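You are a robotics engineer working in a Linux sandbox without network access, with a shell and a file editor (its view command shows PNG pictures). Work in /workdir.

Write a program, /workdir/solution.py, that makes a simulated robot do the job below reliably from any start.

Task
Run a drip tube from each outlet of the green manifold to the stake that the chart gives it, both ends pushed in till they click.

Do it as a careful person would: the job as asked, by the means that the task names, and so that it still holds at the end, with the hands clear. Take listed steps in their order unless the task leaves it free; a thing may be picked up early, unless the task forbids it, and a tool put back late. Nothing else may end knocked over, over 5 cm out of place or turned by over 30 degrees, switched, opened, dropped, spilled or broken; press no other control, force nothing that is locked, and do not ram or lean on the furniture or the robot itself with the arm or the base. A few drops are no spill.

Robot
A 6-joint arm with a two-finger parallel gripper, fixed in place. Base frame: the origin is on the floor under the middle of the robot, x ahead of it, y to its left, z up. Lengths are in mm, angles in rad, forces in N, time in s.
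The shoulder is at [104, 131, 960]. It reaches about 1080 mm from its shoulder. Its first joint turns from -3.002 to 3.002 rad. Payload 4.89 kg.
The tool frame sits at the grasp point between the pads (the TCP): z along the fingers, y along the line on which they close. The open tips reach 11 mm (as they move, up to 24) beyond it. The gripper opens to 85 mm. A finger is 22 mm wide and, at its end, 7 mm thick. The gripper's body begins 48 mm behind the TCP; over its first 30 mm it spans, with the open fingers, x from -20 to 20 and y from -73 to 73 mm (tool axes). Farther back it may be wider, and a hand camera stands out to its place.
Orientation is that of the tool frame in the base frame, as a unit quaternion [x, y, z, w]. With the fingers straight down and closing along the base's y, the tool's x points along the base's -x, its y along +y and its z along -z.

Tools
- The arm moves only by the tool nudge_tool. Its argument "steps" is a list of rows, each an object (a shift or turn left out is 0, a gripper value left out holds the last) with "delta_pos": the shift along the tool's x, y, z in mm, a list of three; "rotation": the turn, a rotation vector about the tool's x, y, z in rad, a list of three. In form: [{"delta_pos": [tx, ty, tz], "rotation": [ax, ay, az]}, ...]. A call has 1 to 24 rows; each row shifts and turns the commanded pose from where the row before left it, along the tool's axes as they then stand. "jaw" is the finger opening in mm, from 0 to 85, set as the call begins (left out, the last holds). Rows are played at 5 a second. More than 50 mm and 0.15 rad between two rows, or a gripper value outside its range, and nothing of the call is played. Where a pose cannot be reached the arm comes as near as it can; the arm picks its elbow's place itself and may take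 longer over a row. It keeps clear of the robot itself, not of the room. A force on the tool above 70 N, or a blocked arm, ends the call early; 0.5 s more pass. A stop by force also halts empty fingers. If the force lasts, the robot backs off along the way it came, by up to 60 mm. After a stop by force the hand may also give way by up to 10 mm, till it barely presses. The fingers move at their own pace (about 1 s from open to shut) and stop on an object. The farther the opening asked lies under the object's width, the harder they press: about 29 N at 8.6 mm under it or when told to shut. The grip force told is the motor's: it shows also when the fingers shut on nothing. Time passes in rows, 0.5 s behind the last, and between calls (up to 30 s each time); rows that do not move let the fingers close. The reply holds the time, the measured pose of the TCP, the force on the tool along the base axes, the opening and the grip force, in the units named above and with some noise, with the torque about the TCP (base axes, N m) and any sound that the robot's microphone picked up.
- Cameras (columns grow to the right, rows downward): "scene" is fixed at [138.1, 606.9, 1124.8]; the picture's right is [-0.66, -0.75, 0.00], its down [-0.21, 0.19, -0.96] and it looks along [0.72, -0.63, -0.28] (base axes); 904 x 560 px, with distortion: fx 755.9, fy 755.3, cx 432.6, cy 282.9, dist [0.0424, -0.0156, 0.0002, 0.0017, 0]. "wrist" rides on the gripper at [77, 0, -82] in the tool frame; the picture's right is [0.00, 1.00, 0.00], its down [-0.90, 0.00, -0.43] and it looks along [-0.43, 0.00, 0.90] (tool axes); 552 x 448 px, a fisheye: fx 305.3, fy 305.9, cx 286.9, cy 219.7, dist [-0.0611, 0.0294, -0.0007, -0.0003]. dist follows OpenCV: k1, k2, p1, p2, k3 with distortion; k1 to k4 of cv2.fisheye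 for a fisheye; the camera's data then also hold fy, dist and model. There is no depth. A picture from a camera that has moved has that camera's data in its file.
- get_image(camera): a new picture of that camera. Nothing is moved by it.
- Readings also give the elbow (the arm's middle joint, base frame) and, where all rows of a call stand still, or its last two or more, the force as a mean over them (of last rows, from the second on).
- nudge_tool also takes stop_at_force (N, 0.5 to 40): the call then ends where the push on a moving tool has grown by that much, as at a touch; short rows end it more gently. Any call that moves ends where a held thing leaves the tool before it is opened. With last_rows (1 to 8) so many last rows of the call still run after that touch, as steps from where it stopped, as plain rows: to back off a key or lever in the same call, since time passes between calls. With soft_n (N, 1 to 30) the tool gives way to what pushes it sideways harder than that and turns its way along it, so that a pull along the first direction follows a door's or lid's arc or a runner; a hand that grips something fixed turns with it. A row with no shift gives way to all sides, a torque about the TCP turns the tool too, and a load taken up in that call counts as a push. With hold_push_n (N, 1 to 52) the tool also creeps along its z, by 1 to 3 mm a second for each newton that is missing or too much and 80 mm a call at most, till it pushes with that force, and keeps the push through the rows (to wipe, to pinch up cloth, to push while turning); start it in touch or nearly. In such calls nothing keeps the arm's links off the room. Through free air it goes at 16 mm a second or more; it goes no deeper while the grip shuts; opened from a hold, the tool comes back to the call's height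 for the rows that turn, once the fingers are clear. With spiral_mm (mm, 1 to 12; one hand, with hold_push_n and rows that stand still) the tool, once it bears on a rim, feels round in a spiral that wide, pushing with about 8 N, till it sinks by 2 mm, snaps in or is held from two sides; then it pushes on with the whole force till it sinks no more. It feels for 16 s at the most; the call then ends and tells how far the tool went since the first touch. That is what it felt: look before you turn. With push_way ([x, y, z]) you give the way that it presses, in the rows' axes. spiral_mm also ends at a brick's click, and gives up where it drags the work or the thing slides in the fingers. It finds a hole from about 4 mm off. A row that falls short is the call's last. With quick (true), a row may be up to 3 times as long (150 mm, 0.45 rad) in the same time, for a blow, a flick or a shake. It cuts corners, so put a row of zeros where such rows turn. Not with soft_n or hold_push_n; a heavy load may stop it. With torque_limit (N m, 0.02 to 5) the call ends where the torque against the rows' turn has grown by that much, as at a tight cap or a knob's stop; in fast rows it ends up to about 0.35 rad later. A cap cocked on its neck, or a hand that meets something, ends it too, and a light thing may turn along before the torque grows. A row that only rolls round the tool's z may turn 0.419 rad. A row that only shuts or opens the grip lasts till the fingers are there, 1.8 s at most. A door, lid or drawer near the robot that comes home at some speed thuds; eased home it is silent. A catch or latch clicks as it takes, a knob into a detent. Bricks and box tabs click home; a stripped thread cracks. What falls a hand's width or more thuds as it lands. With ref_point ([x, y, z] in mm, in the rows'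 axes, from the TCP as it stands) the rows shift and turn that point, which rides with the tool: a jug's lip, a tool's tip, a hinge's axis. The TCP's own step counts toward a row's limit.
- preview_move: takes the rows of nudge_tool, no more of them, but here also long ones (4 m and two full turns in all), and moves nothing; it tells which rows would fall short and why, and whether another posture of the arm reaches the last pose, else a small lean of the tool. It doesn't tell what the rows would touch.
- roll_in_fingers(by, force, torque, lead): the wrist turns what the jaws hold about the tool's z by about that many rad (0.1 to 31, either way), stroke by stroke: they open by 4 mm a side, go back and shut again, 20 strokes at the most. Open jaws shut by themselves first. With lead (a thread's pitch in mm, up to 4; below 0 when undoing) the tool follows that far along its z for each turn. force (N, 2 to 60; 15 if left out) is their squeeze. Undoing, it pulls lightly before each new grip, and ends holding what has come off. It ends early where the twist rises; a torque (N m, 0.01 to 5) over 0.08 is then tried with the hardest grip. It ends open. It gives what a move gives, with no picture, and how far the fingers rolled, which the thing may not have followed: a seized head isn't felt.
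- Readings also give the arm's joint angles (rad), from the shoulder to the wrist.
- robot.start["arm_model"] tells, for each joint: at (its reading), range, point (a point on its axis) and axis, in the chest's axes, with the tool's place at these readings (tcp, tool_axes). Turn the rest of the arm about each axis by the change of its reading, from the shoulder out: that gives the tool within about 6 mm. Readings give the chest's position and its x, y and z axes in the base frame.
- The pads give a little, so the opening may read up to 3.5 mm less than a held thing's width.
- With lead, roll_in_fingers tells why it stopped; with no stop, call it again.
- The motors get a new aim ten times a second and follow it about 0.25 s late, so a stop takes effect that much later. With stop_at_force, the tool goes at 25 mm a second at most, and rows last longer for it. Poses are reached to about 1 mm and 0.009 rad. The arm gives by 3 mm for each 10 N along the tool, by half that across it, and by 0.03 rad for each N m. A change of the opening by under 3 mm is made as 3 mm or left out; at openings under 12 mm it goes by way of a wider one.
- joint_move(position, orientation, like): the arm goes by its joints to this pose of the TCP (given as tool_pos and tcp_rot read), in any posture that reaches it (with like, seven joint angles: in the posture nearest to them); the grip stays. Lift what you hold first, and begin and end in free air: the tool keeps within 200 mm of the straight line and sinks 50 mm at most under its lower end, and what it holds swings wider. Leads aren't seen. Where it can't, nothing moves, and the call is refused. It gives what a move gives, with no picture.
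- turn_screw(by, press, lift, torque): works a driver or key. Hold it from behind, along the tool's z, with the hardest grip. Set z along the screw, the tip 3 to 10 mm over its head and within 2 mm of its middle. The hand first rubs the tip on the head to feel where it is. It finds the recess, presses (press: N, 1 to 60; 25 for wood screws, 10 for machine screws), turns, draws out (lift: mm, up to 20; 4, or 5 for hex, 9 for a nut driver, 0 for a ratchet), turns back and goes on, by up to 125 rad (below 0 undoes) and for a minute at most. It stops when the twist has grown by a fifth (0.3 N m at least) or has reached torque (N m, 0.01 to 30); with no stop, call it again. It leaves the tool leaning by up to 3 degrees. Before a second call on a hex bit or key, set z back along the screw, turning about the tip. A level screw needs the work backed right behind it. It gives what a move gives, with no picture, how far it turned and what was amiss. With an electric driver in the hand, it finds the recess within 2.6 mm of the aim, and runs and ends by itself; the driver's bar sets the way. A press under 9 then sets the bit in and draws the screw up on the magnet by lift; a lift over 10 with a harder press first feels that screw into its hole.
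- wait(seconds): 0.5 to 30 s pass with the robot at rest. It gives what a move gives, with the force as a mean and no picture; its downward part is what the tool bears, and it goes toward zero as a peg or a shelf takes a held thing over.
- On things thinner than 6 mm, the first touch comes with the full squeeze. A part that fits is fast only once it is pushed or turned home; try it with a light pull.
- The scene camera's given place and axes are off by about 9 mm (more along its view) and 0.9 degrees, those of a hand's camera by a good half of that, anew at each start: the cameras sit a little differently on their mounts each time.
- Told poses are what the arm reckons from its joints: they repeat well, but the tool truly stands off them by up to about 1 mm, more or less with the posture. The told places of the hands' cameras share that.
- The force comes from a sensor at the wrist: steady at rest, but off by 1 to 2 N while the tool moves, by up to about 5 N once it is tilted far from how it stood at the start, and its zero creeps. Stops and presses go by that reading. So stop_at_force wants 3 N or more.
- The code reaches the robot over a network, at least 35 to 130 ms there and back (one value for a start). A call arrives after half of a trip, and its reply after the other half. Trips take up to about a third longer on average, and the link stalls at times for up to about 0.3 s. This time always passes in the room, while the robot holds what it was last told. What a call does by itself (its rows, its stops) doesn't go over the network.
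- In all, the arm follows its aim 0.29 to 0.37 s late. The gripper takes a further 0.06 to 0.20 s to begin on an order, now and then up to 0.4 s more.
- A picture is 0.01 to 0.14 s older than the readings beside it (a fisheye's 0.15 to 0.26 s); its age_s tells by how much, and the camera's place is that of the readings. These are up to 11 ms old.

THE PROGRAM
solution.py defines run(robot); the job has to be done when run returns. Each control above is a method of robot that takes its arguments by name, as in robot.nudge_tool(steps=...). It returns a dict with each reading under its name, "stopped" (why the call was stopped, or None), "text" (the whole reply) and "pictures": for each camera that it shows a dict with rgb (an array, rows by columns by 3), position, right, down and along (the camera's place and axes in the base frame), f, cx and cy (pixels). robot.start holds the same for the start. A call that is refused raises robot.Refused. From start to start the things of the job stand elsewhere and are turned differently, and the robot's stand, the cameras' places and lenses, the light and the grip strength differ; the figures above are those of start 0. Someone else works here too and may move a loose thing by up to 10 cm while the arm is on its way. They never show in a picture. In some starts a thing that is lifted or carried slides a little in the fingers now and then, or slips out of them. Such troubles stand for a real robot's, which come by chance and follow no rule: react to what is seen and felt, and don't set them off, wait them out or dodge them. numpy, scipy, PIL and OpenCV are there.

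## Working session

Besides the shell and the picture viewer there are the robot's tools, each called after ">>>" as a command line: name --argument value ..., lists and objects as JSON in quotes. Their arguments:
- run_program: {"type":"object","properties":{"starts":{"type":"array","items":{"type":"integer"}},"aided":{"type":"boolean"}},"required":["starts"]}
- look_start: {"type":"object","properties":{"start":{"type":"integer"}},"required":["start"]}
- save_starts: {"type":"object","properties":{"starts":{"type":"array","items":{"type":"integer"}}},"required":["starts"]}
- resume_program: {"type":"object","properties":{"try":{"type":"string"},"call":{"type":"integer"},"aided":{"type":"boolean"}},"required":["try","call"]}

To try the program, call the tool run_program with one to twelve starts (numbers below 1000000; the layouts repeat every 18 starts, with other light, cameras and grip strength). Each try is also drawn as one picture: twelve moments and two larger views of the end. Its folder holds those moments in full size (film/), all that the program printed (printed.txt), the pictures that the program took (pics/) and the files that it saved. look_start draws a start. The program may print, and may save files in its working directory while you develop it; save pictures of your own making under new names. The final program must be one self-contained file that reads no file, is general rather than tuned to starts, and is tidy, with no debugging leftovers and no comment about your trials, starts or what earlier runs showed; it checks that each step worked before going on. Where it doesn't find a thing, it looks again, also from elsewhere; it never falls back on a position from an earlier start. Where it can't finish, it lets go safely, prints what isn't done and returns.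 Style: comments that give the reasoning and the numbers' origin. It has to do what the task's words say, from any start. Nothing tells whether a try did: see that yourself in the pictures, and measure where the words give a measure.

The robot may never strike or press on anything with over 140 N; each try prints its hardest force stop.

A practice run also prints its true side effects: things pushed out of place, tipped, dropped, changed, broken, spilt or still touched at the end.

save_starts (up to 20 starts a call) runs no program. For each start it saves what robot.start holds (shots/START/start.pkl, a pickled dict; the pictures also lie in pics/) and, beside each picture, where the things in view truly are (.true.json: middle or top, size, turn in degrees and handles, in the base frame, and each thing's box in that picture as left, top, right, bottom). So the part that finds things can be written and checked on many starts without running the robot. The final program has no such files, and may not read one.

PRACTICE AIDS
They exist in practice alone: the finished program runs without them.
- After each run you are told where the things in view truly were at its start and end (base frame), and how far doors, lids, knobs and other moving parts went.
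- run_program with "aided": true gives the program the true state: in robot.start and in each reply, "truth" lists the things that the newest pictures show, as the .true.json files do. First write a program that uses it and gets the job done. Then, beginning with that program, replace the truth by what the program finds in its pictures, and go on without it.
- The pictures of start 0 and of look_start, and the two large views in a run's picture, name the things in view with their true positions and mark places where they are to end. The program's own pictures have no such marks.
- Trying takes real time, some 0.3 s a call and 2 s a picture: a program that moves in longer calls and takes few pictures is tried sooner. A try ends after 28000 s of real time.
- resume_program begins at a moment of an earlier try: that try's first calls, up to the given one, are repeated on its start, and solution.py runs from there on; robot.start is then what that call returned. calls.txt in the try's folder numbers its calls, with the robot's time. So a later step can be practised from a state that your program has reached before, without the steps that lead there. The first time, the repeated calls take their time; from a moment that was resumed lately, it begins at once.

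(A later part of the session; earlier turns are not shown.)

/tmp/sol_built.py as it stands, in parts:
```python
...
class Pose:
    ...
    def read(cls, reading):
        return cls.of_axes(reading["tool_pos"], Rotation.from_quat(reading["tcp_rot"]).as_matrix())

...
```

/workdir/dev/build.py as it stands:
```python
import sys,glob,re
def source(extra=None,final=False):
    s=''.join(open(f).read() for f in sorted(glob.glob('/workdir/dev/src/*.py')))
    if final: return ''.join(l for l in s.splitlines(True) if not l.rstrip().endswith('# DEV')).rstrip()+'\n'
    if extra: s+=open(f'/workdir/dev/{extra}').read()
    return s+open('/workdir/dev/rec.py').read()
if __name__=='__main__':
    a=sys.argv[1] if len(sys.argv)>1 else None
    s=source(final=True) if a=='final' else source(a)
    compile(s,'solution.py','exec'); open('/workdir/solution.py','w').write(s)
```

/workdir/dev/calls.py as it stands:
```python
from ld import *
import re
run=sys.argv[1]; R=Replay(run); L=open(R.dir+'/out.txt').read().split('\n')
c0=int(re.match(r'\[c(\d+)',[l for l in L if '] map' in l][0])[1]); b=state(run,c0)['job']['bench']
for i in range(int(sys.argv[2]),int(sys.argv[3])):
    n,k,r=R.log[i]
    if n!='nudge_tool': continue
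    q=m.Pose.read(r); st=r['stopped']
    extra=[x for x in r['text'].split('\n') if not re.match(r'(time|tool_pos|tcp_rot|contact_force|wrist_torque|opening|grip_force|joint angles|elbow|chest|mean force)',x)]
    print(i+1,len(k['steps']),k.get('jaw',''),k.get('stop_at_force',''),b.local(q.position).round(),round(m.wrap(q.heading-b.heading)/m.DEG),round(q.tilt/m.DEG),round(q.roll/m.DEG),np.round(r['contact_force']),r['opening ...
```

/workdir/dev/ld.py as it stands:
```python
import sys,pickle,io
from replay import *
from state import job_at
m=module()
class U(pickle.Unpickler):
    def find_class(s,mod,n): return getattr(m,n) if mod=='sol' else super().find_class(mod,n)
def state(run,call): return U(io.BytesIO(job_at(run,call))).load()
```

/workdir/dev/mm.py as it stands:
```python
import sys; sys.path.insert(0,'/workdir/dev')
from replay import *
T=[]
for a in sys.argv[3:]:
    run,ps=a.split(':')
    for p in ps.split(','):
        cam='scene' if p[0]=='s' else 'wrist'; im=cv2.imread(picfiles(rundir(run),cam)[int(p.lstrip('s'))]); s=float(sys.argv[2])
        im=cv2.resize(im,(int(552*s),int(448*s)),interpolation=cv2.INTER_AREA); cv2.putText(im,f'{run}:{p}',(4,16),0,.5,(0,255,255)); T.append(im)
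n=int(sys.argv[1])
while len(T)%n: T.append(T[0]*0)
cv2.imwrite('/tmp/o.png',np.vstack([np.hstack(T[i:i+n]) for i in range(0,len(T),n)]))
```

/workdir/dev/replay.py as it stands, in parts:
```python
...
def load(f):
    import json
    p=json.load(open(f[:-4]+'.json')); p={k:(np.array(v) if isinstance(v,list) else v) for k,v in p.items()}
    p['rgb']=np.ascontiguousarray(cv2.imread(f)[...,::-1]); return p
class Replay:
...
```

```bash
cd /workdir/dev; grep -E "^\[c(8[3-9][0-9]|90[0-9]|109[0-9]) " ../runs/048_start133/out.txt | grep -v -E "open\?|log|heads" | cut -c1-150; python3 calls.py 48_133 844 884 0 | cut -c1-60;  grep -E "squeeze|felt" ../runs/048_start131/out.txt ../runs/048_start149/out.txt -h | cut -c1-150
```

```text
[c840 p160 2114s] map snap []
[c840 p160 2114s] PLANTER 1
[c842 p161 2124s] planter [2. +1.2j 3.3+1.2j 0.7+1.3j] -1.0
[c844 p162 2126s] planter [0.+1.j 0.+1.j 0.+1.j] 0.0
[c847 p163 2133s] squeeze the stake of line 4 [-29.25  -1.38   0.  ] 0.4 0.97 lean 8
[c855 p163 2148s]   felt 6.700000000000001 [-0.31  1.43 -0.48]
[c858 p164 2156s]   squeezed 38.9 0.0  [-0.46  0.74 -0.92]
[c860 p165 2159s] Setback on the line from outlet 4: the connector did not click.
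[c872 p170 2177s] map  []
[c872 p170 2177s] PLANTER 1
[c874 p171 2186s] planter [49.3+88.j  60.5+86.6j 38. +89.5j] -9.0
[c876 p172 2189s] planter [-1.-1.j -1.-1.j -1.-1.j] 0.0
[c878 p173 2191s] planter [0.+0.j 0.+0.j 0.+0.j] 0.0
[c881 p174 2194s] squeeze the stake of line 4 [-24.88  -0.88   0.  ] 0.6 0.97 lean 4
[c882 p174 2196s] Setback on the line from outlet 4: the hand met something on its way down.
[c892 p179 2210s] map  []
[c892 p179 2210s] PLANTER 1
[c894 p180 2220s] planter [0.+0.j 0.+0.j 0.+0.j] 0.0
[c896 p181 2222s] planter [0.+0.j 0.+0.j 0.+0.j] 0.0
[c899 p182 2225s] squeeze the stake of line 4 [-25.94  -0.65   0.  ] 1.3 0.96 lean 4
[c900 p182 2226s] Setback on the line from outlet 4: the hand met something on its way down.
[c1090 p267 2552s] map  [(-324, 65, 6, 85, 0.56)]
[c1090 p267 2552s] PLANTER 1
[c1092 p268 2563s] planter [0.+0.j 0.+0.j 0.+0.j] 0.0
[c1094 p269 2565s] planter [0.+0.j 0.+0.j 0.+0.j] 0.0
[c1097 p270 2568s] squeeze the stake of line 4 [-24.96  -0.87   0.  ] 0.5 0.96 lean 4
[c1098 p270 2570s] Setback on the line from outlet 4: the hand met something on its way down.
[c1098 p270 2570s] Not done: no tube has clicked into the stake of line 4.
845 16   [-34. 270. 262.] -94 0 8 [-1. -0. -1.] 21.6 [0.3 1.
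846 9 61.2  [ -9. 182. 181.] -94 0 8 [-1.  0. -0.] 61.5 [0.2
848 19  4 [ -3. 181. 121.] -94 0 8 [-1.  1. -1.] 61.5 [0.2 1
849 4   [ -3. 184. 121.] -94 0 8 [-1.  0. -1.] 61.5 [0.2 1. 
850 4   [ -3. 184. 121.] -94 0 8 [-1. -0. -1.] 61.5 [0.2 1. 
851 4   [ -3. 185. 121.] -94 0 8 [-0. -0. -1.] 61.5 [0.2 1. 
852 4   [ -3. 185. 121.] -94 0 8 [-0. -1. -1.] 61.5 [0.2 1. 
853 4   [ -3. 186. 121.] -94 0 8 [-0. -1. -1.] 61.5 [0.2 1. 
854 4   [ -3. 186. 121.] -94 0 8 [-0. -0. -0.] 61.5 [0.2 1. 
855 4   [ -3. 187. 121.] -94 0 8 [-0. -1. -0.] 61.5 [0.2 1. 
857 2 50.2  [ -4. 188. 122.] -94 0 8 [ 1. -1.  2.] 55.2 [0.2
858 8 38.2  [ -3. 188. 121.] -94 0 8 [-1.  0. -1.] 38.9 [0.2
860 9 57.2  [ -4. 181. 121.] -94 0 8 [-0.  1. -1.] 57.5 [0.2
861 3   [ -8. 181. 150.] -94 0 8 [-0.  0. -1.] 57.5 [0.2 1. 
862 1   [ -8. 181. 165.] -94 0 8 [ 0.  1. -1.] 57.5 [0.2 1. 
863 20 22.0  [-164.  340.  261.] 0 6 0 [-0.  0. -0.] 21.6 [0
865 10 22.0  [-91. 170. 256.] 0 -10 0 [-1.  1. -0.] 21.6 [0.
867 11 22.0  [-217.   -0.  254.] 0 18 0 [-1.  0. -1.] 21.6 [
869 11 22.0  [ -91. -170.  257.] 0 -10 0 [-1.  1. -0.] 21.6 
871 10 22.0  [-163. -340.  264.] 0 6 0 [-0.  1. -0.] 21.6 [-
873 20 22.0  [-34. 272. 262.] 0 25 0 [-0. -0. -1.] 21.6 [0.4
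875 9 22.0  [-12. 358. 303.] 0 25 0 [-0. -0. -1.] 21.6 [0.5 
877 7 22.0  [  6. 351. 262.] 0 25 0 [ 0.  0. -1.] 21.6 [0.4 
879 18   [  5. 351. 263.] -18 21 3 [ 0. -0. -1.] 21.6 [0.4 1
880 21 61.2  [  5. 345. 256.] -24 20 4 [-0.  0. -1.] 61.5 [0
882 24  4 [  5. 335. 243.] -33 18 5 [ 0.  1. -1.] 61.5 [0.4 
883 12 22.0  [-163.  340.  262.] 0 6 0 [ 0.  0. -1.] 21.6 [0
[c882 p163 2268s] squeeze the stake of line 4 [-28.8    0.77   0.  ] -2.3 0.96 lean 10
[c890 p163 2284s]   felt 6.700000000000001 [0.89 1.58 0.1 ]
[c893 p164 2293s]   squeezed 48.5 90.8 snap [-1.7   4.39 -5.41]
[c902 p167 2311s] squeeze the stake of line 2 [-30.14  -0.46   0.  ] -0.6 0.88 lean 23
[c909 p167 2325s]   felt 6.000000000000001 [0.77 2.06 0.11]
[c912 p168 2330s]   squeezed 39.1 4.4 thud [-6.55  0.63 -5.04]
[c1015 p197 2578s] squeeze the stake of line 2 [-28.88  -1.09   0.  ] -0.5 0.88 lean 24
[c1021 p197 2590s]   felt 5.300000000000001 [ 0.44  3.07 -0.91]
[c1024 p198 2599s]   squeezed 48.8 93.7 snap [-3.57  3.39 -2.55]
[c878 p163 2284s] squeeze the stake of line 4 [-25.46  -0.79   0.  ] 0.0 0.97 lean 10
[c884 p163 2296s]   felt 5.300000000000001 [-0.11  3.23 -0.4 ]
[c887 p164 2304s]   squeezed 48.3 52.7 snap [ 1.11  2.85 -2.48]
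[c896 p167 2322s] squeeze the stake of line 1 [-30.62   0.21   0.  ] -2.0 0.97 lean 15
[c902 p167 2334s]   felt 5.300000000000001 [-0.21  2.25 -0.59]
[c905 p168 2343s]   squeezed 39.3 5.7  [-7.21  2.2  -3.54]
[c926 p177 2383s] squeeze the stake of line 1 [-31.62   1.77   0.  ] -5.2 0.97 lean 14
[c934 p177 2398s]   felt 6.700000000000001 [-0.81  2.21 -0.15]
[c937 p178 2412s]   squeezed 49.5 53.2 snap [-3.54  5.42 -3.99]
[c946 p181 2428s] squeeze the stake of line 2 [-27.65  -0.31   0.  ] 0.9 0.96 lean 24
[c951 p181 2439s]   felt 4.6000000000000005 [ 0.04  2.57 -0.61]
[c954 p182 2448s]   squeezed 49.5 53.8 snap [ 0.52  4.   -1.22]
```

```bash
cd /workdir/dev; python3 mm.py 3 0.9 48_133:163,164,165,172,173,174
```

```text
(no output)
```

View /tmp/o.png

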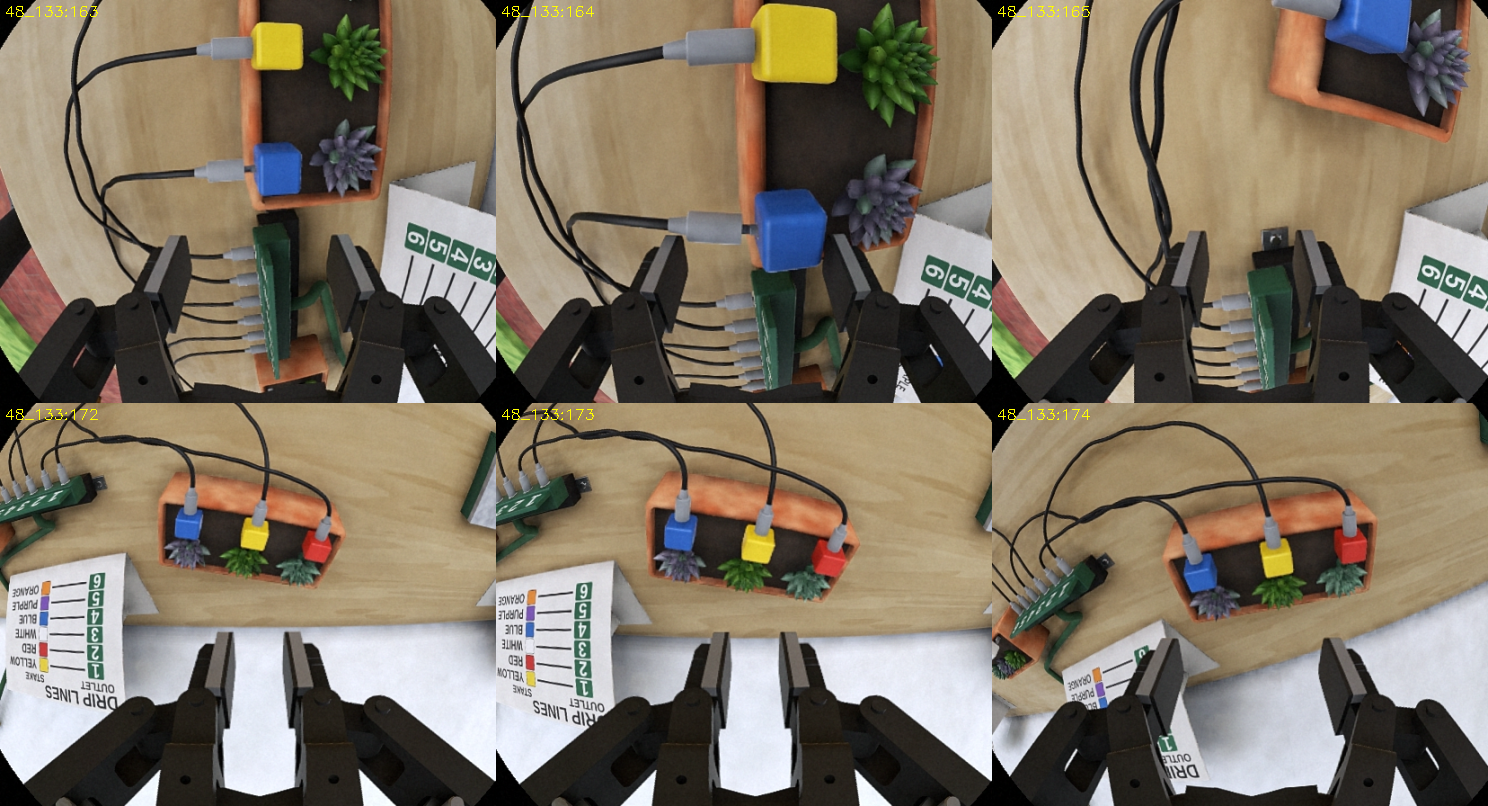

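```bash
cd /workdir/dev; python3 - <<'E'
from replay import *
import glob,re
R=Replay('48_133')
for i in (856,857,878,879,881):
    n,k,r=R.log[i]; print(i+1,len(k['steps']),' | '.join(l for l in r['text'].split('\n') if not l.startswith(('chest','elbow','tcp_rot')))[:640])
for d in sorted(glob.glob('/workdir/runs/0*_start*')):
    try: L=open(d+'/out.txt').read().split('\n')
    except: continue
    for i,l in enumerate(L):
        if '] planter [' in l:
            x=[abs(float(v)) for v in re.findall(r'\d+\.\d*',l.split('planter [')[1].split(']')[0])]
            if max(x)>15:
                prev=[p for p in L[:i] if re.search(r'\] (squeezed|pushed|take|before|put|raked|  squeezed)',p)][-1:]
                print(d[-13:],l[:80],'<-',prev and prev[0][:80])
E
```

```text
857 2 time: 2153.5 | tool_pos: [875.8, 324.0, 854.8] | contact_force: [1.2, -1.1, 1.9] | mean force: [0.81, -1.16, 1.44] | wrist_torque: [-0.1, 0.1, 0.21] | opening: 55.2 | grip_force: 20.6 | joint angles: [0.236, 1.011, 0.0, 0.829, 1.972, 1.611, 1.845] | joints allow a turn about the tool's z of: [1.222, -4.887]
858 8 time: 2156.5 | tool_pos: [876.2, 324.2, 854.3] | contact_force: [-0.7, 0.4, -1.0] | mean force: [-0.29, -0.35, 0.22] | wrist_torque: [-0.04, -0.15, -0.02] | opening: 38.9 | grip_force: 0.0 | joint angles: [0.237, 1.011, 0.0, 0.831, 1.977, 1.614, 1.85] | joints allow a turn about the tool's z of: [1.222, -4.887]
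879 18 time: 2192.8 | tool_pos: [879.6, 488.1, 995.8] | contact_force: [0.1, -0.1, -1.2] | wrist_torque: [0.05, -0.08, -0.02] | opening: 21.6 | grip_force: 0.0 | joint angles: [0.449, 1.272, 0.0, 0.024, 1.602, 1.778, 0.707] | out of reach, approached as far as the arm can: row 4 (row 4: joint 3 at its end (1 is at the shoulder); short by 1.0 mm and 0.087 rad) | joints allow a turn about the tool's z of: [2.269, -3.665]
880 21 time: 2193.9 | tool_pos: [879.2, 481.2, 989.6] | contact_force: [-0.2, 0.3, -1.0] | wrist_torque: [0.0, -0.09, -0.03] | opening: 61.5 | grip_force: 0.2 | joint angles: [0.442, 1.26, 0.0, 0.054, 1.599, 1.777, 0.808] | out of reach, approached as far as the arm can: row 2 (row 2: joint 3 at its end (1 is at the shoulder); short by 7.0 mm and 0.105 rad) | joints allow a turn about the tool's z of: [2.094, -3.84]
882 24 time: 2195.8 | tool_pos: [879.9, 471.4, 976.1] | contact_force: [0.0, 0.6, -0.8] | wrist_torque: [-0.05, -0.06, -0.05] | opening: 61.5 | grip_force: 0.1 | joint angles: [0.431, 1.255, 0.0, 0.089, 1.597, 1.775, 0.958] | out of reach, approached as far as the arm can: row 5 (row 5: joint 3 at its end (1 is at the shoulder); short by 4.0 mm and 0.035 rad) | joints allow a turn about the tool's z of: [2.094, -4.014]
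ns/017_start0 [c173 p47 365s] planter [14.3-0.8j  9.7-0.6j 19.2-1.1j] 3.8 <- [c168 p46 354s] take False 12.8 [ 0.38 -0.    0.99] tilt 5 roll 0 collar -20.75
ns/017_start0 [c246 p60 487s] planter [18.7-0.3j 12.3-0.6j 25.1-0.2j] 5.1 <- [c241 p59 476s] take True 12.8 [-0.14 -0.    0.95] tilt 8 roll 0 collar -19.25
ns/017_start0 [c334 p76 644s] planter [26.5+0.3j 16.4-1.j  36.4+1.4j] 8.1 <- [c321 p72 618s] put down [-233.    311.92    6.5 ]
s/017_start11 [c204 p57 497s] planter [-17. -4.8j -12. -4.7j -21.7-4.7j] -3.9 <- [c181 p48 451s] put down [-173.    312.08    6.5 ]
s/017_start11 [c265 p71 626s] planter [12.7-1.2j  7.8-1.j  17.5-1.j ] 3.8 <- [c260 p70 616s] take False 12.8 [-0.37  0.    0.18] tilt 4 roll 0 collar -20.0
s/017_start11 [c310 p81 715s] planter [13.7-0.j   8.6-0.2j 18.7+0.4j] 4.0 <- [c306 p80 706s] take True 12.8 [ 0.96 -0.    0.74] tilt 4 roll 0 collar -19.5
s/017_start11 [c356 p91 806s] planter [13.6+0.6j  8.5-0.j  18.4+1.3j] 3.9 <- [c351 p90 795s] take True 12.8 [0.71 0.   0.88] tilt 4 roll 0 collar -19.75
s/017_start11 [c401 p101 896s] planter [12.2+1.8j  7.5+1.j  16.7+2.9j] 3.7 <- [c397 p100 887s] take False 12.8 [ 0.23 -0.    0.06] tilt 4 roll 0 collar -19.5
s/017_start11 [c446 p111 986s] planter [13.8+3.1j  9. +2.j  18.5+4.2j] 3.9 <- [c442 p110 977s] take True 12.8 [ 0.42 -0.    0.62] tilt 4 roll 0 collar -19.5
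s/017_start11 [c491 p121 1074s] planter [13.9+3.8j  8.6+2.2j 19. +5.8j] 4.4 <- [c487 p120 1065s] take True 12.8 [ 0.23 -0.    0.85] tilt 4 roll 0 collar -19.5
s/017_start11 [c536 p131 1163s] planter [12.3+4.6j  7.9+2.8j 16.4+6.2j] 3.6 <- [c532 p130 1155s] take True 12.8 [0.4  0.   0.62] tilt 8 roll 0 collar -19.75
s/017_start11 [c581 p141 1251s] planter [11.3+4.4j  6.9+2.2j 15.5+6.8j] 3.9 <- [c577 p140 1242s] take True 12.8 [ 1.02 -0.    0.6 ] tilt 13 roll 0 collar -19.2
ns/017_start2 [c391 p104 932s] planter [-76.8+41.5j] 0.0 <- [c360 p91 870s] put down [-189.    384.11    6.5 ]
s/020_start11 [c36 p2 332s] planter [-16.9-6.2j -12.1-5.7j -21.7-6.2j] -3.8 <- []
ns/033_start0 [c624 p176 1279s] planter [-27.5-16.1j] 0.0 <- [c603 p167 1239s] take True 4.1 [ 2.04 -0.    8.07] tilt 34 roll 20 collar -19.0
s/039_start20 [c789 p166 2074s] planter [ 7. -0.2j 12.1+0.1j 17.1+0.4j] 4.0 <- [c774 p160 2046s] pushed the stake of line 6  15.6 slid 0.25 [15.92 -0.4  -0.96]
s/039_start20 [c856 p178 2255s] planter [ 9.3-0.1j 13.1+0.3j 16.8+0.8j] 3.0 <- [c841 p172 2227s] pushed the stake of line 6  14.6 slid 1.25 [14.91 -0.87 -1.44]
s/039_start20 [c923 p190 2430s] planter [11.6+1.2j 14.1+1.6j 16.5+1.9j] 2.0 <- [c908 p184 2403s] pushed the stake of line 6  15.2 slid 0.0 [14.79 -1.08 -0.18] 
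s/039_start20 [c996 p202 2632s] planter [ 8.4+1.6j 12.1+2.3j 15.8+3.1j] 3.0 <- [c981 p196 2604s] pushed the stake of line 6  14.3 slid 0.5 [15.68  0.5  -1.04] 
s/039_start24 [c993 p223 2647s] planter [ 4.8-4.6j 11.1-4.1j 17.3-3.6j] 5.0 <- [c978 p217 2617s] pushed the stake of line 6  14.3 slid -0.5 [16.12 -0.89 -0.81]
s/039_start24 [c1065 p235 2850s] planter [ 9.4-1.2j 13.1-0.7j 16.8-0.1j] 3.0 <- [c1050 p229 2822s] pushed the stake of line 6  15.5 slid -0.25 [15.96 -1.4  -0.3
s/040_start24 [c328 p79 804s] planter [ 4.7-6.2j 12.2-5.3j 19.6-4.5j] 6.0 <- [c280 p70 656s] take True 12.9 [ 1.16 -0.    0.7 ] tilt 13 roll 0 collar -18.5
/048_start133 [c874 p171 2186s] planter [49.3+88.j  60.5+86.6j 38. +89.5j] -9.0 <- [c858 p164 2156s]   squeezed 38.9 0.0  [-0.46  0.74 -0.92]
```

```bash
cd /workdir/dev; cat > t_sqall.py <<'E'
import glob,re,numpy as np,pickle
rows=[]
for d in sorted(glob.glob('/workdir/runs/0*_start*')):
    n=int(d.split('/')[-1][:3])
    if n<33: continue
    try: L=open(d+'/out.txt').read().split('\n')
    except: continue
    log=None
    for i,l in enumerate(L):
        if '] squeeze the' in l and 'felt' in L[i+1] and 'squeezed' in L[i+2]:
            log=log or pickle.load(open(d+'/log.pkl','rb'))[1]
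            f=lambda s:[float(x) for x in re.findall(r'-?\d+\.?\d*',s)]
            a=f(l.split('[',2)[2]); b=f(L[i+1].split('felt')[1]); k=i+2
            while 'squeezed' in L[k+1]: k+=1
            c=int(re.match(r'\[c(\d+)',L[i+2])[1]); r0=log[c-2][2]; r1=log[c-1][2]
            name=re.search(r'line \d',l)[0]; pl=[x for x in L[:i] if 'pushed the stake of '+name in x]
            rows.append((n,d.split('start')[1],c,name[-1],a[0],a[1],a[3],a[5],round(b[0],1),abs(b[2]),r0['opening'],r0['grip_force'],r1['opening'],r1['grip_force'],k-i-2,'snap' in L[k],'snap' in r0.get('heard',''),bool(r1['stopped']),f(pl[-1].split(name)[1])[:2] if pl else None))
print(len(rows),sum(r[15] for r in rows))
for r in rows:
    if r[0]>=41 or not r[15] or r[17]: print(*r)
E
python3 t_sqall.py
```

```text
121 117
38 23 809 3 -28.49 0.66 0.8 -8.0 6.0 2.07 54.0 18.0 53.1 0.6 7 False False True [7.0, 0.0]
41 24 925 6 -29.76 1.54 -1.0 -8.0 6.0 3.27 52.9 10.7 48.4 43.5 0 True False False [15.2, -1.25]
41 24 945 4 -30.31 0.2 -0.7 8.0 6.7 1.68 55.2 19.7 48.4 43.3 0 True False False [10.3, -0.25]
41 49 1123 6 -28.55 2.93 -4.1 -8.0 6.0 3.56 50.4 3.5 48.4 76.7 0 True False False [13.3, -0.25]
41 49 1141 2 -26.3 -0.23 0.4 8.0 5.3 2.77 51.5 5.2 48.4 75.1 0 True False False [12.3, 0.25]
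41 53 1077 6 -30.35 1.14 0.4 -8.0 5.3 2.5 54.4 12.1 53.7 27.6 2 True False False [8.9, 0.0]
41 53 1101 1 -26.37 -0.84 -1.6 8.0 5.3 2.02 50.7 1.9 48.3 31.2 0 True False False [10.4, -0.5]
41 53 1121 2 -29.76 -2.3 1.2 8.0 6.7 1.48 54.1 9.3 53.7 28.2 1 True False False [9.2, 0.0]
42 36 863 2 -28.79 -1.48 0.3 15.0 6.0 2.59 55.1 25.1 49.6 65.5 0 True False False [12.4, 5.5]
42 39 830 5 -26.13 1.27 0.1 -8.0 4.6 2.49 50.8 2.3 48.1 62.8 0 True False False [10.3, -0.25]
42 41 883 2 -28.07 -1.12 -0.1 22.0 6.0 3.35 51.6 5.8 49.7 64.4 0 True True False [12.5, -0.25]
42 43 1000 4 -29.58 -1.16 -0.3 8.0 6.7 1.07 55.2 13.4 54.7 25.9 1 True False False [11.4, 1.0]
42 43 1023 2 -27.99 -1.62 2.3 14.0 6.7 2.9 54.7 12.4 51.5 27.5 1 True False False [11.7, -1.5]
42 48 1001 3 -24.18 1.65 -0.6 -8.0 4.6 2.38 50.8 3.8 48.0 66.6 0 True False False [11.4, 1.0]
43 52 880 2 -26.88 0.02 0.1 8.0 5.3 3.27 52.9 7.4 48.5 33.5 0 True False False [10.5, -0.5]
43 60 883 6 -30.43 -0.83 2.8 -8.0 6.7 1.56 55.2 28.1 48.4 50.3 0 True False False [11.3, 0.25]
44 82 1372 2 -25.3 -0.43 -0.1 8.0 5.3 2.29 50.4 2.3 48.0 52.3 0 True False False [13.2, 0.0]
44 83 892 6 -29.79 1.18 -0.2 -8.0 5.3 2.14 52.6 13.9 48.2 77.6 0 True False False [14.8, 0.0]
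44 85 1112 5 -26.24 2.42 -2.5 -8.0 5.3 3.02 51.2 2.5 48.4 34.4 0 True False False [11.1, 0.5]
45 111 862 5 -26.45 0.63 1.5 -8.0 4.6 2.04 50.7 3.3 48.4 70.8 0 True False False [10.6, -0.5]
45 113 876 5 -25.26 3.27 -1.3 -8.0 4.6 3.07 50.4 3.9 48.0 83.7 0 True False False [10.6, -0.5]
45 113 893 4 -25.81 -0.06 -1.1 9.0 4.6 2.14 50.9 4.9 48.4 81.8 0 True False False [11.0, -0.75]
45 117 973 3 -29.5 -0.08 3.5 -8.0 6.7 1.21 55.3 28.0 54.4 62.7 1 True False False [10.5, 0.0]
45 117 994 4 -26.09 0.21 -0.8 8.0 5.3 2.09 50.3 2.6 47.9 61.9 0 True False False [14.6, 2.0]
45 118 943 6 -30.82 1.67 -2.5 -8.0 6.0 2.46 53.3 12.8 48.4 48.6 0 True False False [14.3, 0.75]
45 120 899 6 -31.51 2.23 -1.2 -8.0 5.3 2.1 51.1 8.3 48.0 78.9 0 True False False [14.9, 5.0]
45 120 916 1 -25.31 1.28 -2.8 8.0 4.6 2.59 51.1 3.2 48.4 77.2 0 True False False [9.9, -1.0]
45 120 936 2 -28.1 -0.21 -0.1 8.0 6.7 1.97 52.4 17.8 48.0 77.8 0 True False False [11.7, 0.25]
45 122 916 1 -26.57 -0.05 -2.0 8.0 5.3 2.86 51.3 2.7 48.8 19.9 0 True False False [11.3, 0.0]
45 125 911 5 -26.68 1.67 -0.1 -8.0 5.3 3.64 51.2 3.0 48.4 45.2 0 True False False [10.0, 0.75]
48 1008 850 6 -33.06 2.44 -1.4 -8.0 6.7 1.09 55.6 15.0 48.1 29.2 0 True False False [10.3, 0.75]
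48 1008 869 1 -29.26 0.31 -1.6 9.0 6.0 2.26 54.9 11.8 53.6 26.4 1 True False False [11.0, 0.25]
48 1008 890 2 -25.9 -0.17 -0.4 17.0 6.0 2.7 52.5 4.7 49.7 30.8 0 True False False [10.6, 2.25]
48 131 893 4 -28.8 0.77 -2.3 10.0 6.7 1.58 54.3 34.5 48.5 90.8 0 True False False [8.9, -1.25]
48 131 912 2 -30.14 -0.46 -0.6 23.0 6.0 2.06 50.7 2.6 39.1 4.4 0 False False False [9.1, 0.0]
48 131 1024 2 -28.88 -1.09 -0.5 24.0 5.3 3.07 52.1 16.6 48.8 93.7 0 True False False [12.8, -0.75]
48 132 1055 6 -30.32 1.71 -0.2 -8.0 6.7 2.61 53.6 23.9 48.4 74.5 0 True False False [14.0, 0.25]
48 132 1074 2 -29.7 -0.76 -0.1 8.0 6.0 2.4 53.6 21.7 48.0 72.7 0 True False False [9.9, 0.0]
48 133 858 4 -29.25 -1.38 0.4 8.0 6.7 1.43 55.2 20.6 38.9 0.0 0 False False False [12.4, 0.25]
48 143 901 3 -26.61 2.07 -1.0 -8.0 5.3 2.38 51.3 5.3 48.3 58.9 0 True False False [11.7, 0.25]
48 143 919 1 -25.96 1.84 -3.1 8.0 5.3 3.53 50.4 1.8 48.9 56.6 0 True False False [9.5, -2.25]
48 143 939 2 -25.49 -0.35 0.1 8.0 6.7 1.45 50.7 1.1 48.3 54.6 0 True False False [12.8, -1.25]
48 149 887 4 -25.46 -0.79 0.0 10.0 5.3 3.23 50.7 2.4 48.3 52.7 0 True False False [12.3, -0.75]
48 149 905 1 -30.62 0.21 -2.0 15.0 5.3 2.25 55.2 25.2 39.3 5.7 0 False False False [10.6, -0.25]
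48 149 937 1 -31.62 1.77 -5.2 14.0 6.7 2.21 56.1 26.1 49.5 53.2 0 True False False [10.6, -0.25]
48 149 954 2 -27.65 -0.31 0.9 24.0 4.6 2.57 51.6 4.2 49.5 53.8 0 True False False [11.4, -0.25]
```

```bash
cd /workdir/dev; grep -h "inspect" ../runs/048_start136/out.txt | head -4 | cut -c1-120; cat ../runs/04[1-8]_*/out.txt | grep "] inspect" | python3 -c "
import sys,re,numpy as np
R=np.array([[float(x) for x in re.findall(r'-?\d+\.?\d*',l.split('inspect')[1])][:5] for l in sys.stdin])
print(len(R),np.histogram(R[:,4],[-1,.5,.6,.7,.8,.85,.9,1])[0]); np.set_printoptions(suppress=True); print(R[R[:,4]<.72].round(2))"; python3 mm.py 3 0.9 48_136:23,24 48_131:168,169 48_149:168,169
```

```text
[c49 p24 106s] inspect [-38.44 208.4  -13.53] 48.5 0.62 [  4.76   8.54 -20.03]
[c63 p31 152s] inspect [-38.66 208.31 -12.49] 48.7 0.61 [  4.32   8.4  -18.99]
[c77 p38 198s] inspect [-121.38  140.12    7.97] -2.4 0.95 [0.08 0.14 1.47]
[c134 p48 350s] inspect [-149.7  -317.62    6.66] -0.1 0.95 [0.14 0.37 0.16]
745 [  3  10  14   4   1  10 703]
[[ -37.32  208.95    4.56   36.5     0.6 ]
 [-183.05  298.4     9.56  -24.4     0.57]
 [-184.88  298.26    7.53  -20.6     0.56]
 [ -33.28  208.41  -14.11   46.7     0.58]
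 [ -35.14  208.51   -7.45   52.4     0.59]
 [   2.47  198.75    6.6   -14.4     0.61]
 [-522.14 -265.48   31.13  -15.2     0.65]
 [ -27.06  216.47  104.27    2.6     0.47]
 [-513.73 -254.95   22.11  -32.7     0.47]
 [-512.77 -248.6     7.78  -33.7     0.5 ]
 [-508.33 -229.95   -1.64   -9.5     0.46]
 [   0.49  197.16    5.41  -12.6     0.63]
 [ -36.72  208.23    4.63   37.3     0.59]
 [-118.49  306.39    8.22  -30.5     0.57]
 [-118.26  306.36    8.87  -33.3     0.56]
 [-117.39  306.42    5.52  -30.2     0.56]
 [   0.99  197.6     6.93    0.6     0.62]
 [ -82.73  176.53   10.28    0.2     0.68]
 [ -37.57  207.98   -1.52   44.8     0.59]
 [ -38.44  208.4   -13.53   48.5     0.62]
 [ -38.66  208.31  -12.49   48.7     0.61]
 [ -38.04  207.42  -13.9    44.1     0.6 ]
 [ -38.07  207.31  -13.88   44.1     0.62]
 [ -37.84  207.81  -15.63   44.      0.62]
 [ -38.29  207.36  -12.24   46.1     0.62]
 [ -39.24  208.03  -10.58   51.3     0.62]
 [   0.79  198.6     7.23  -14.7     0.61]]
```

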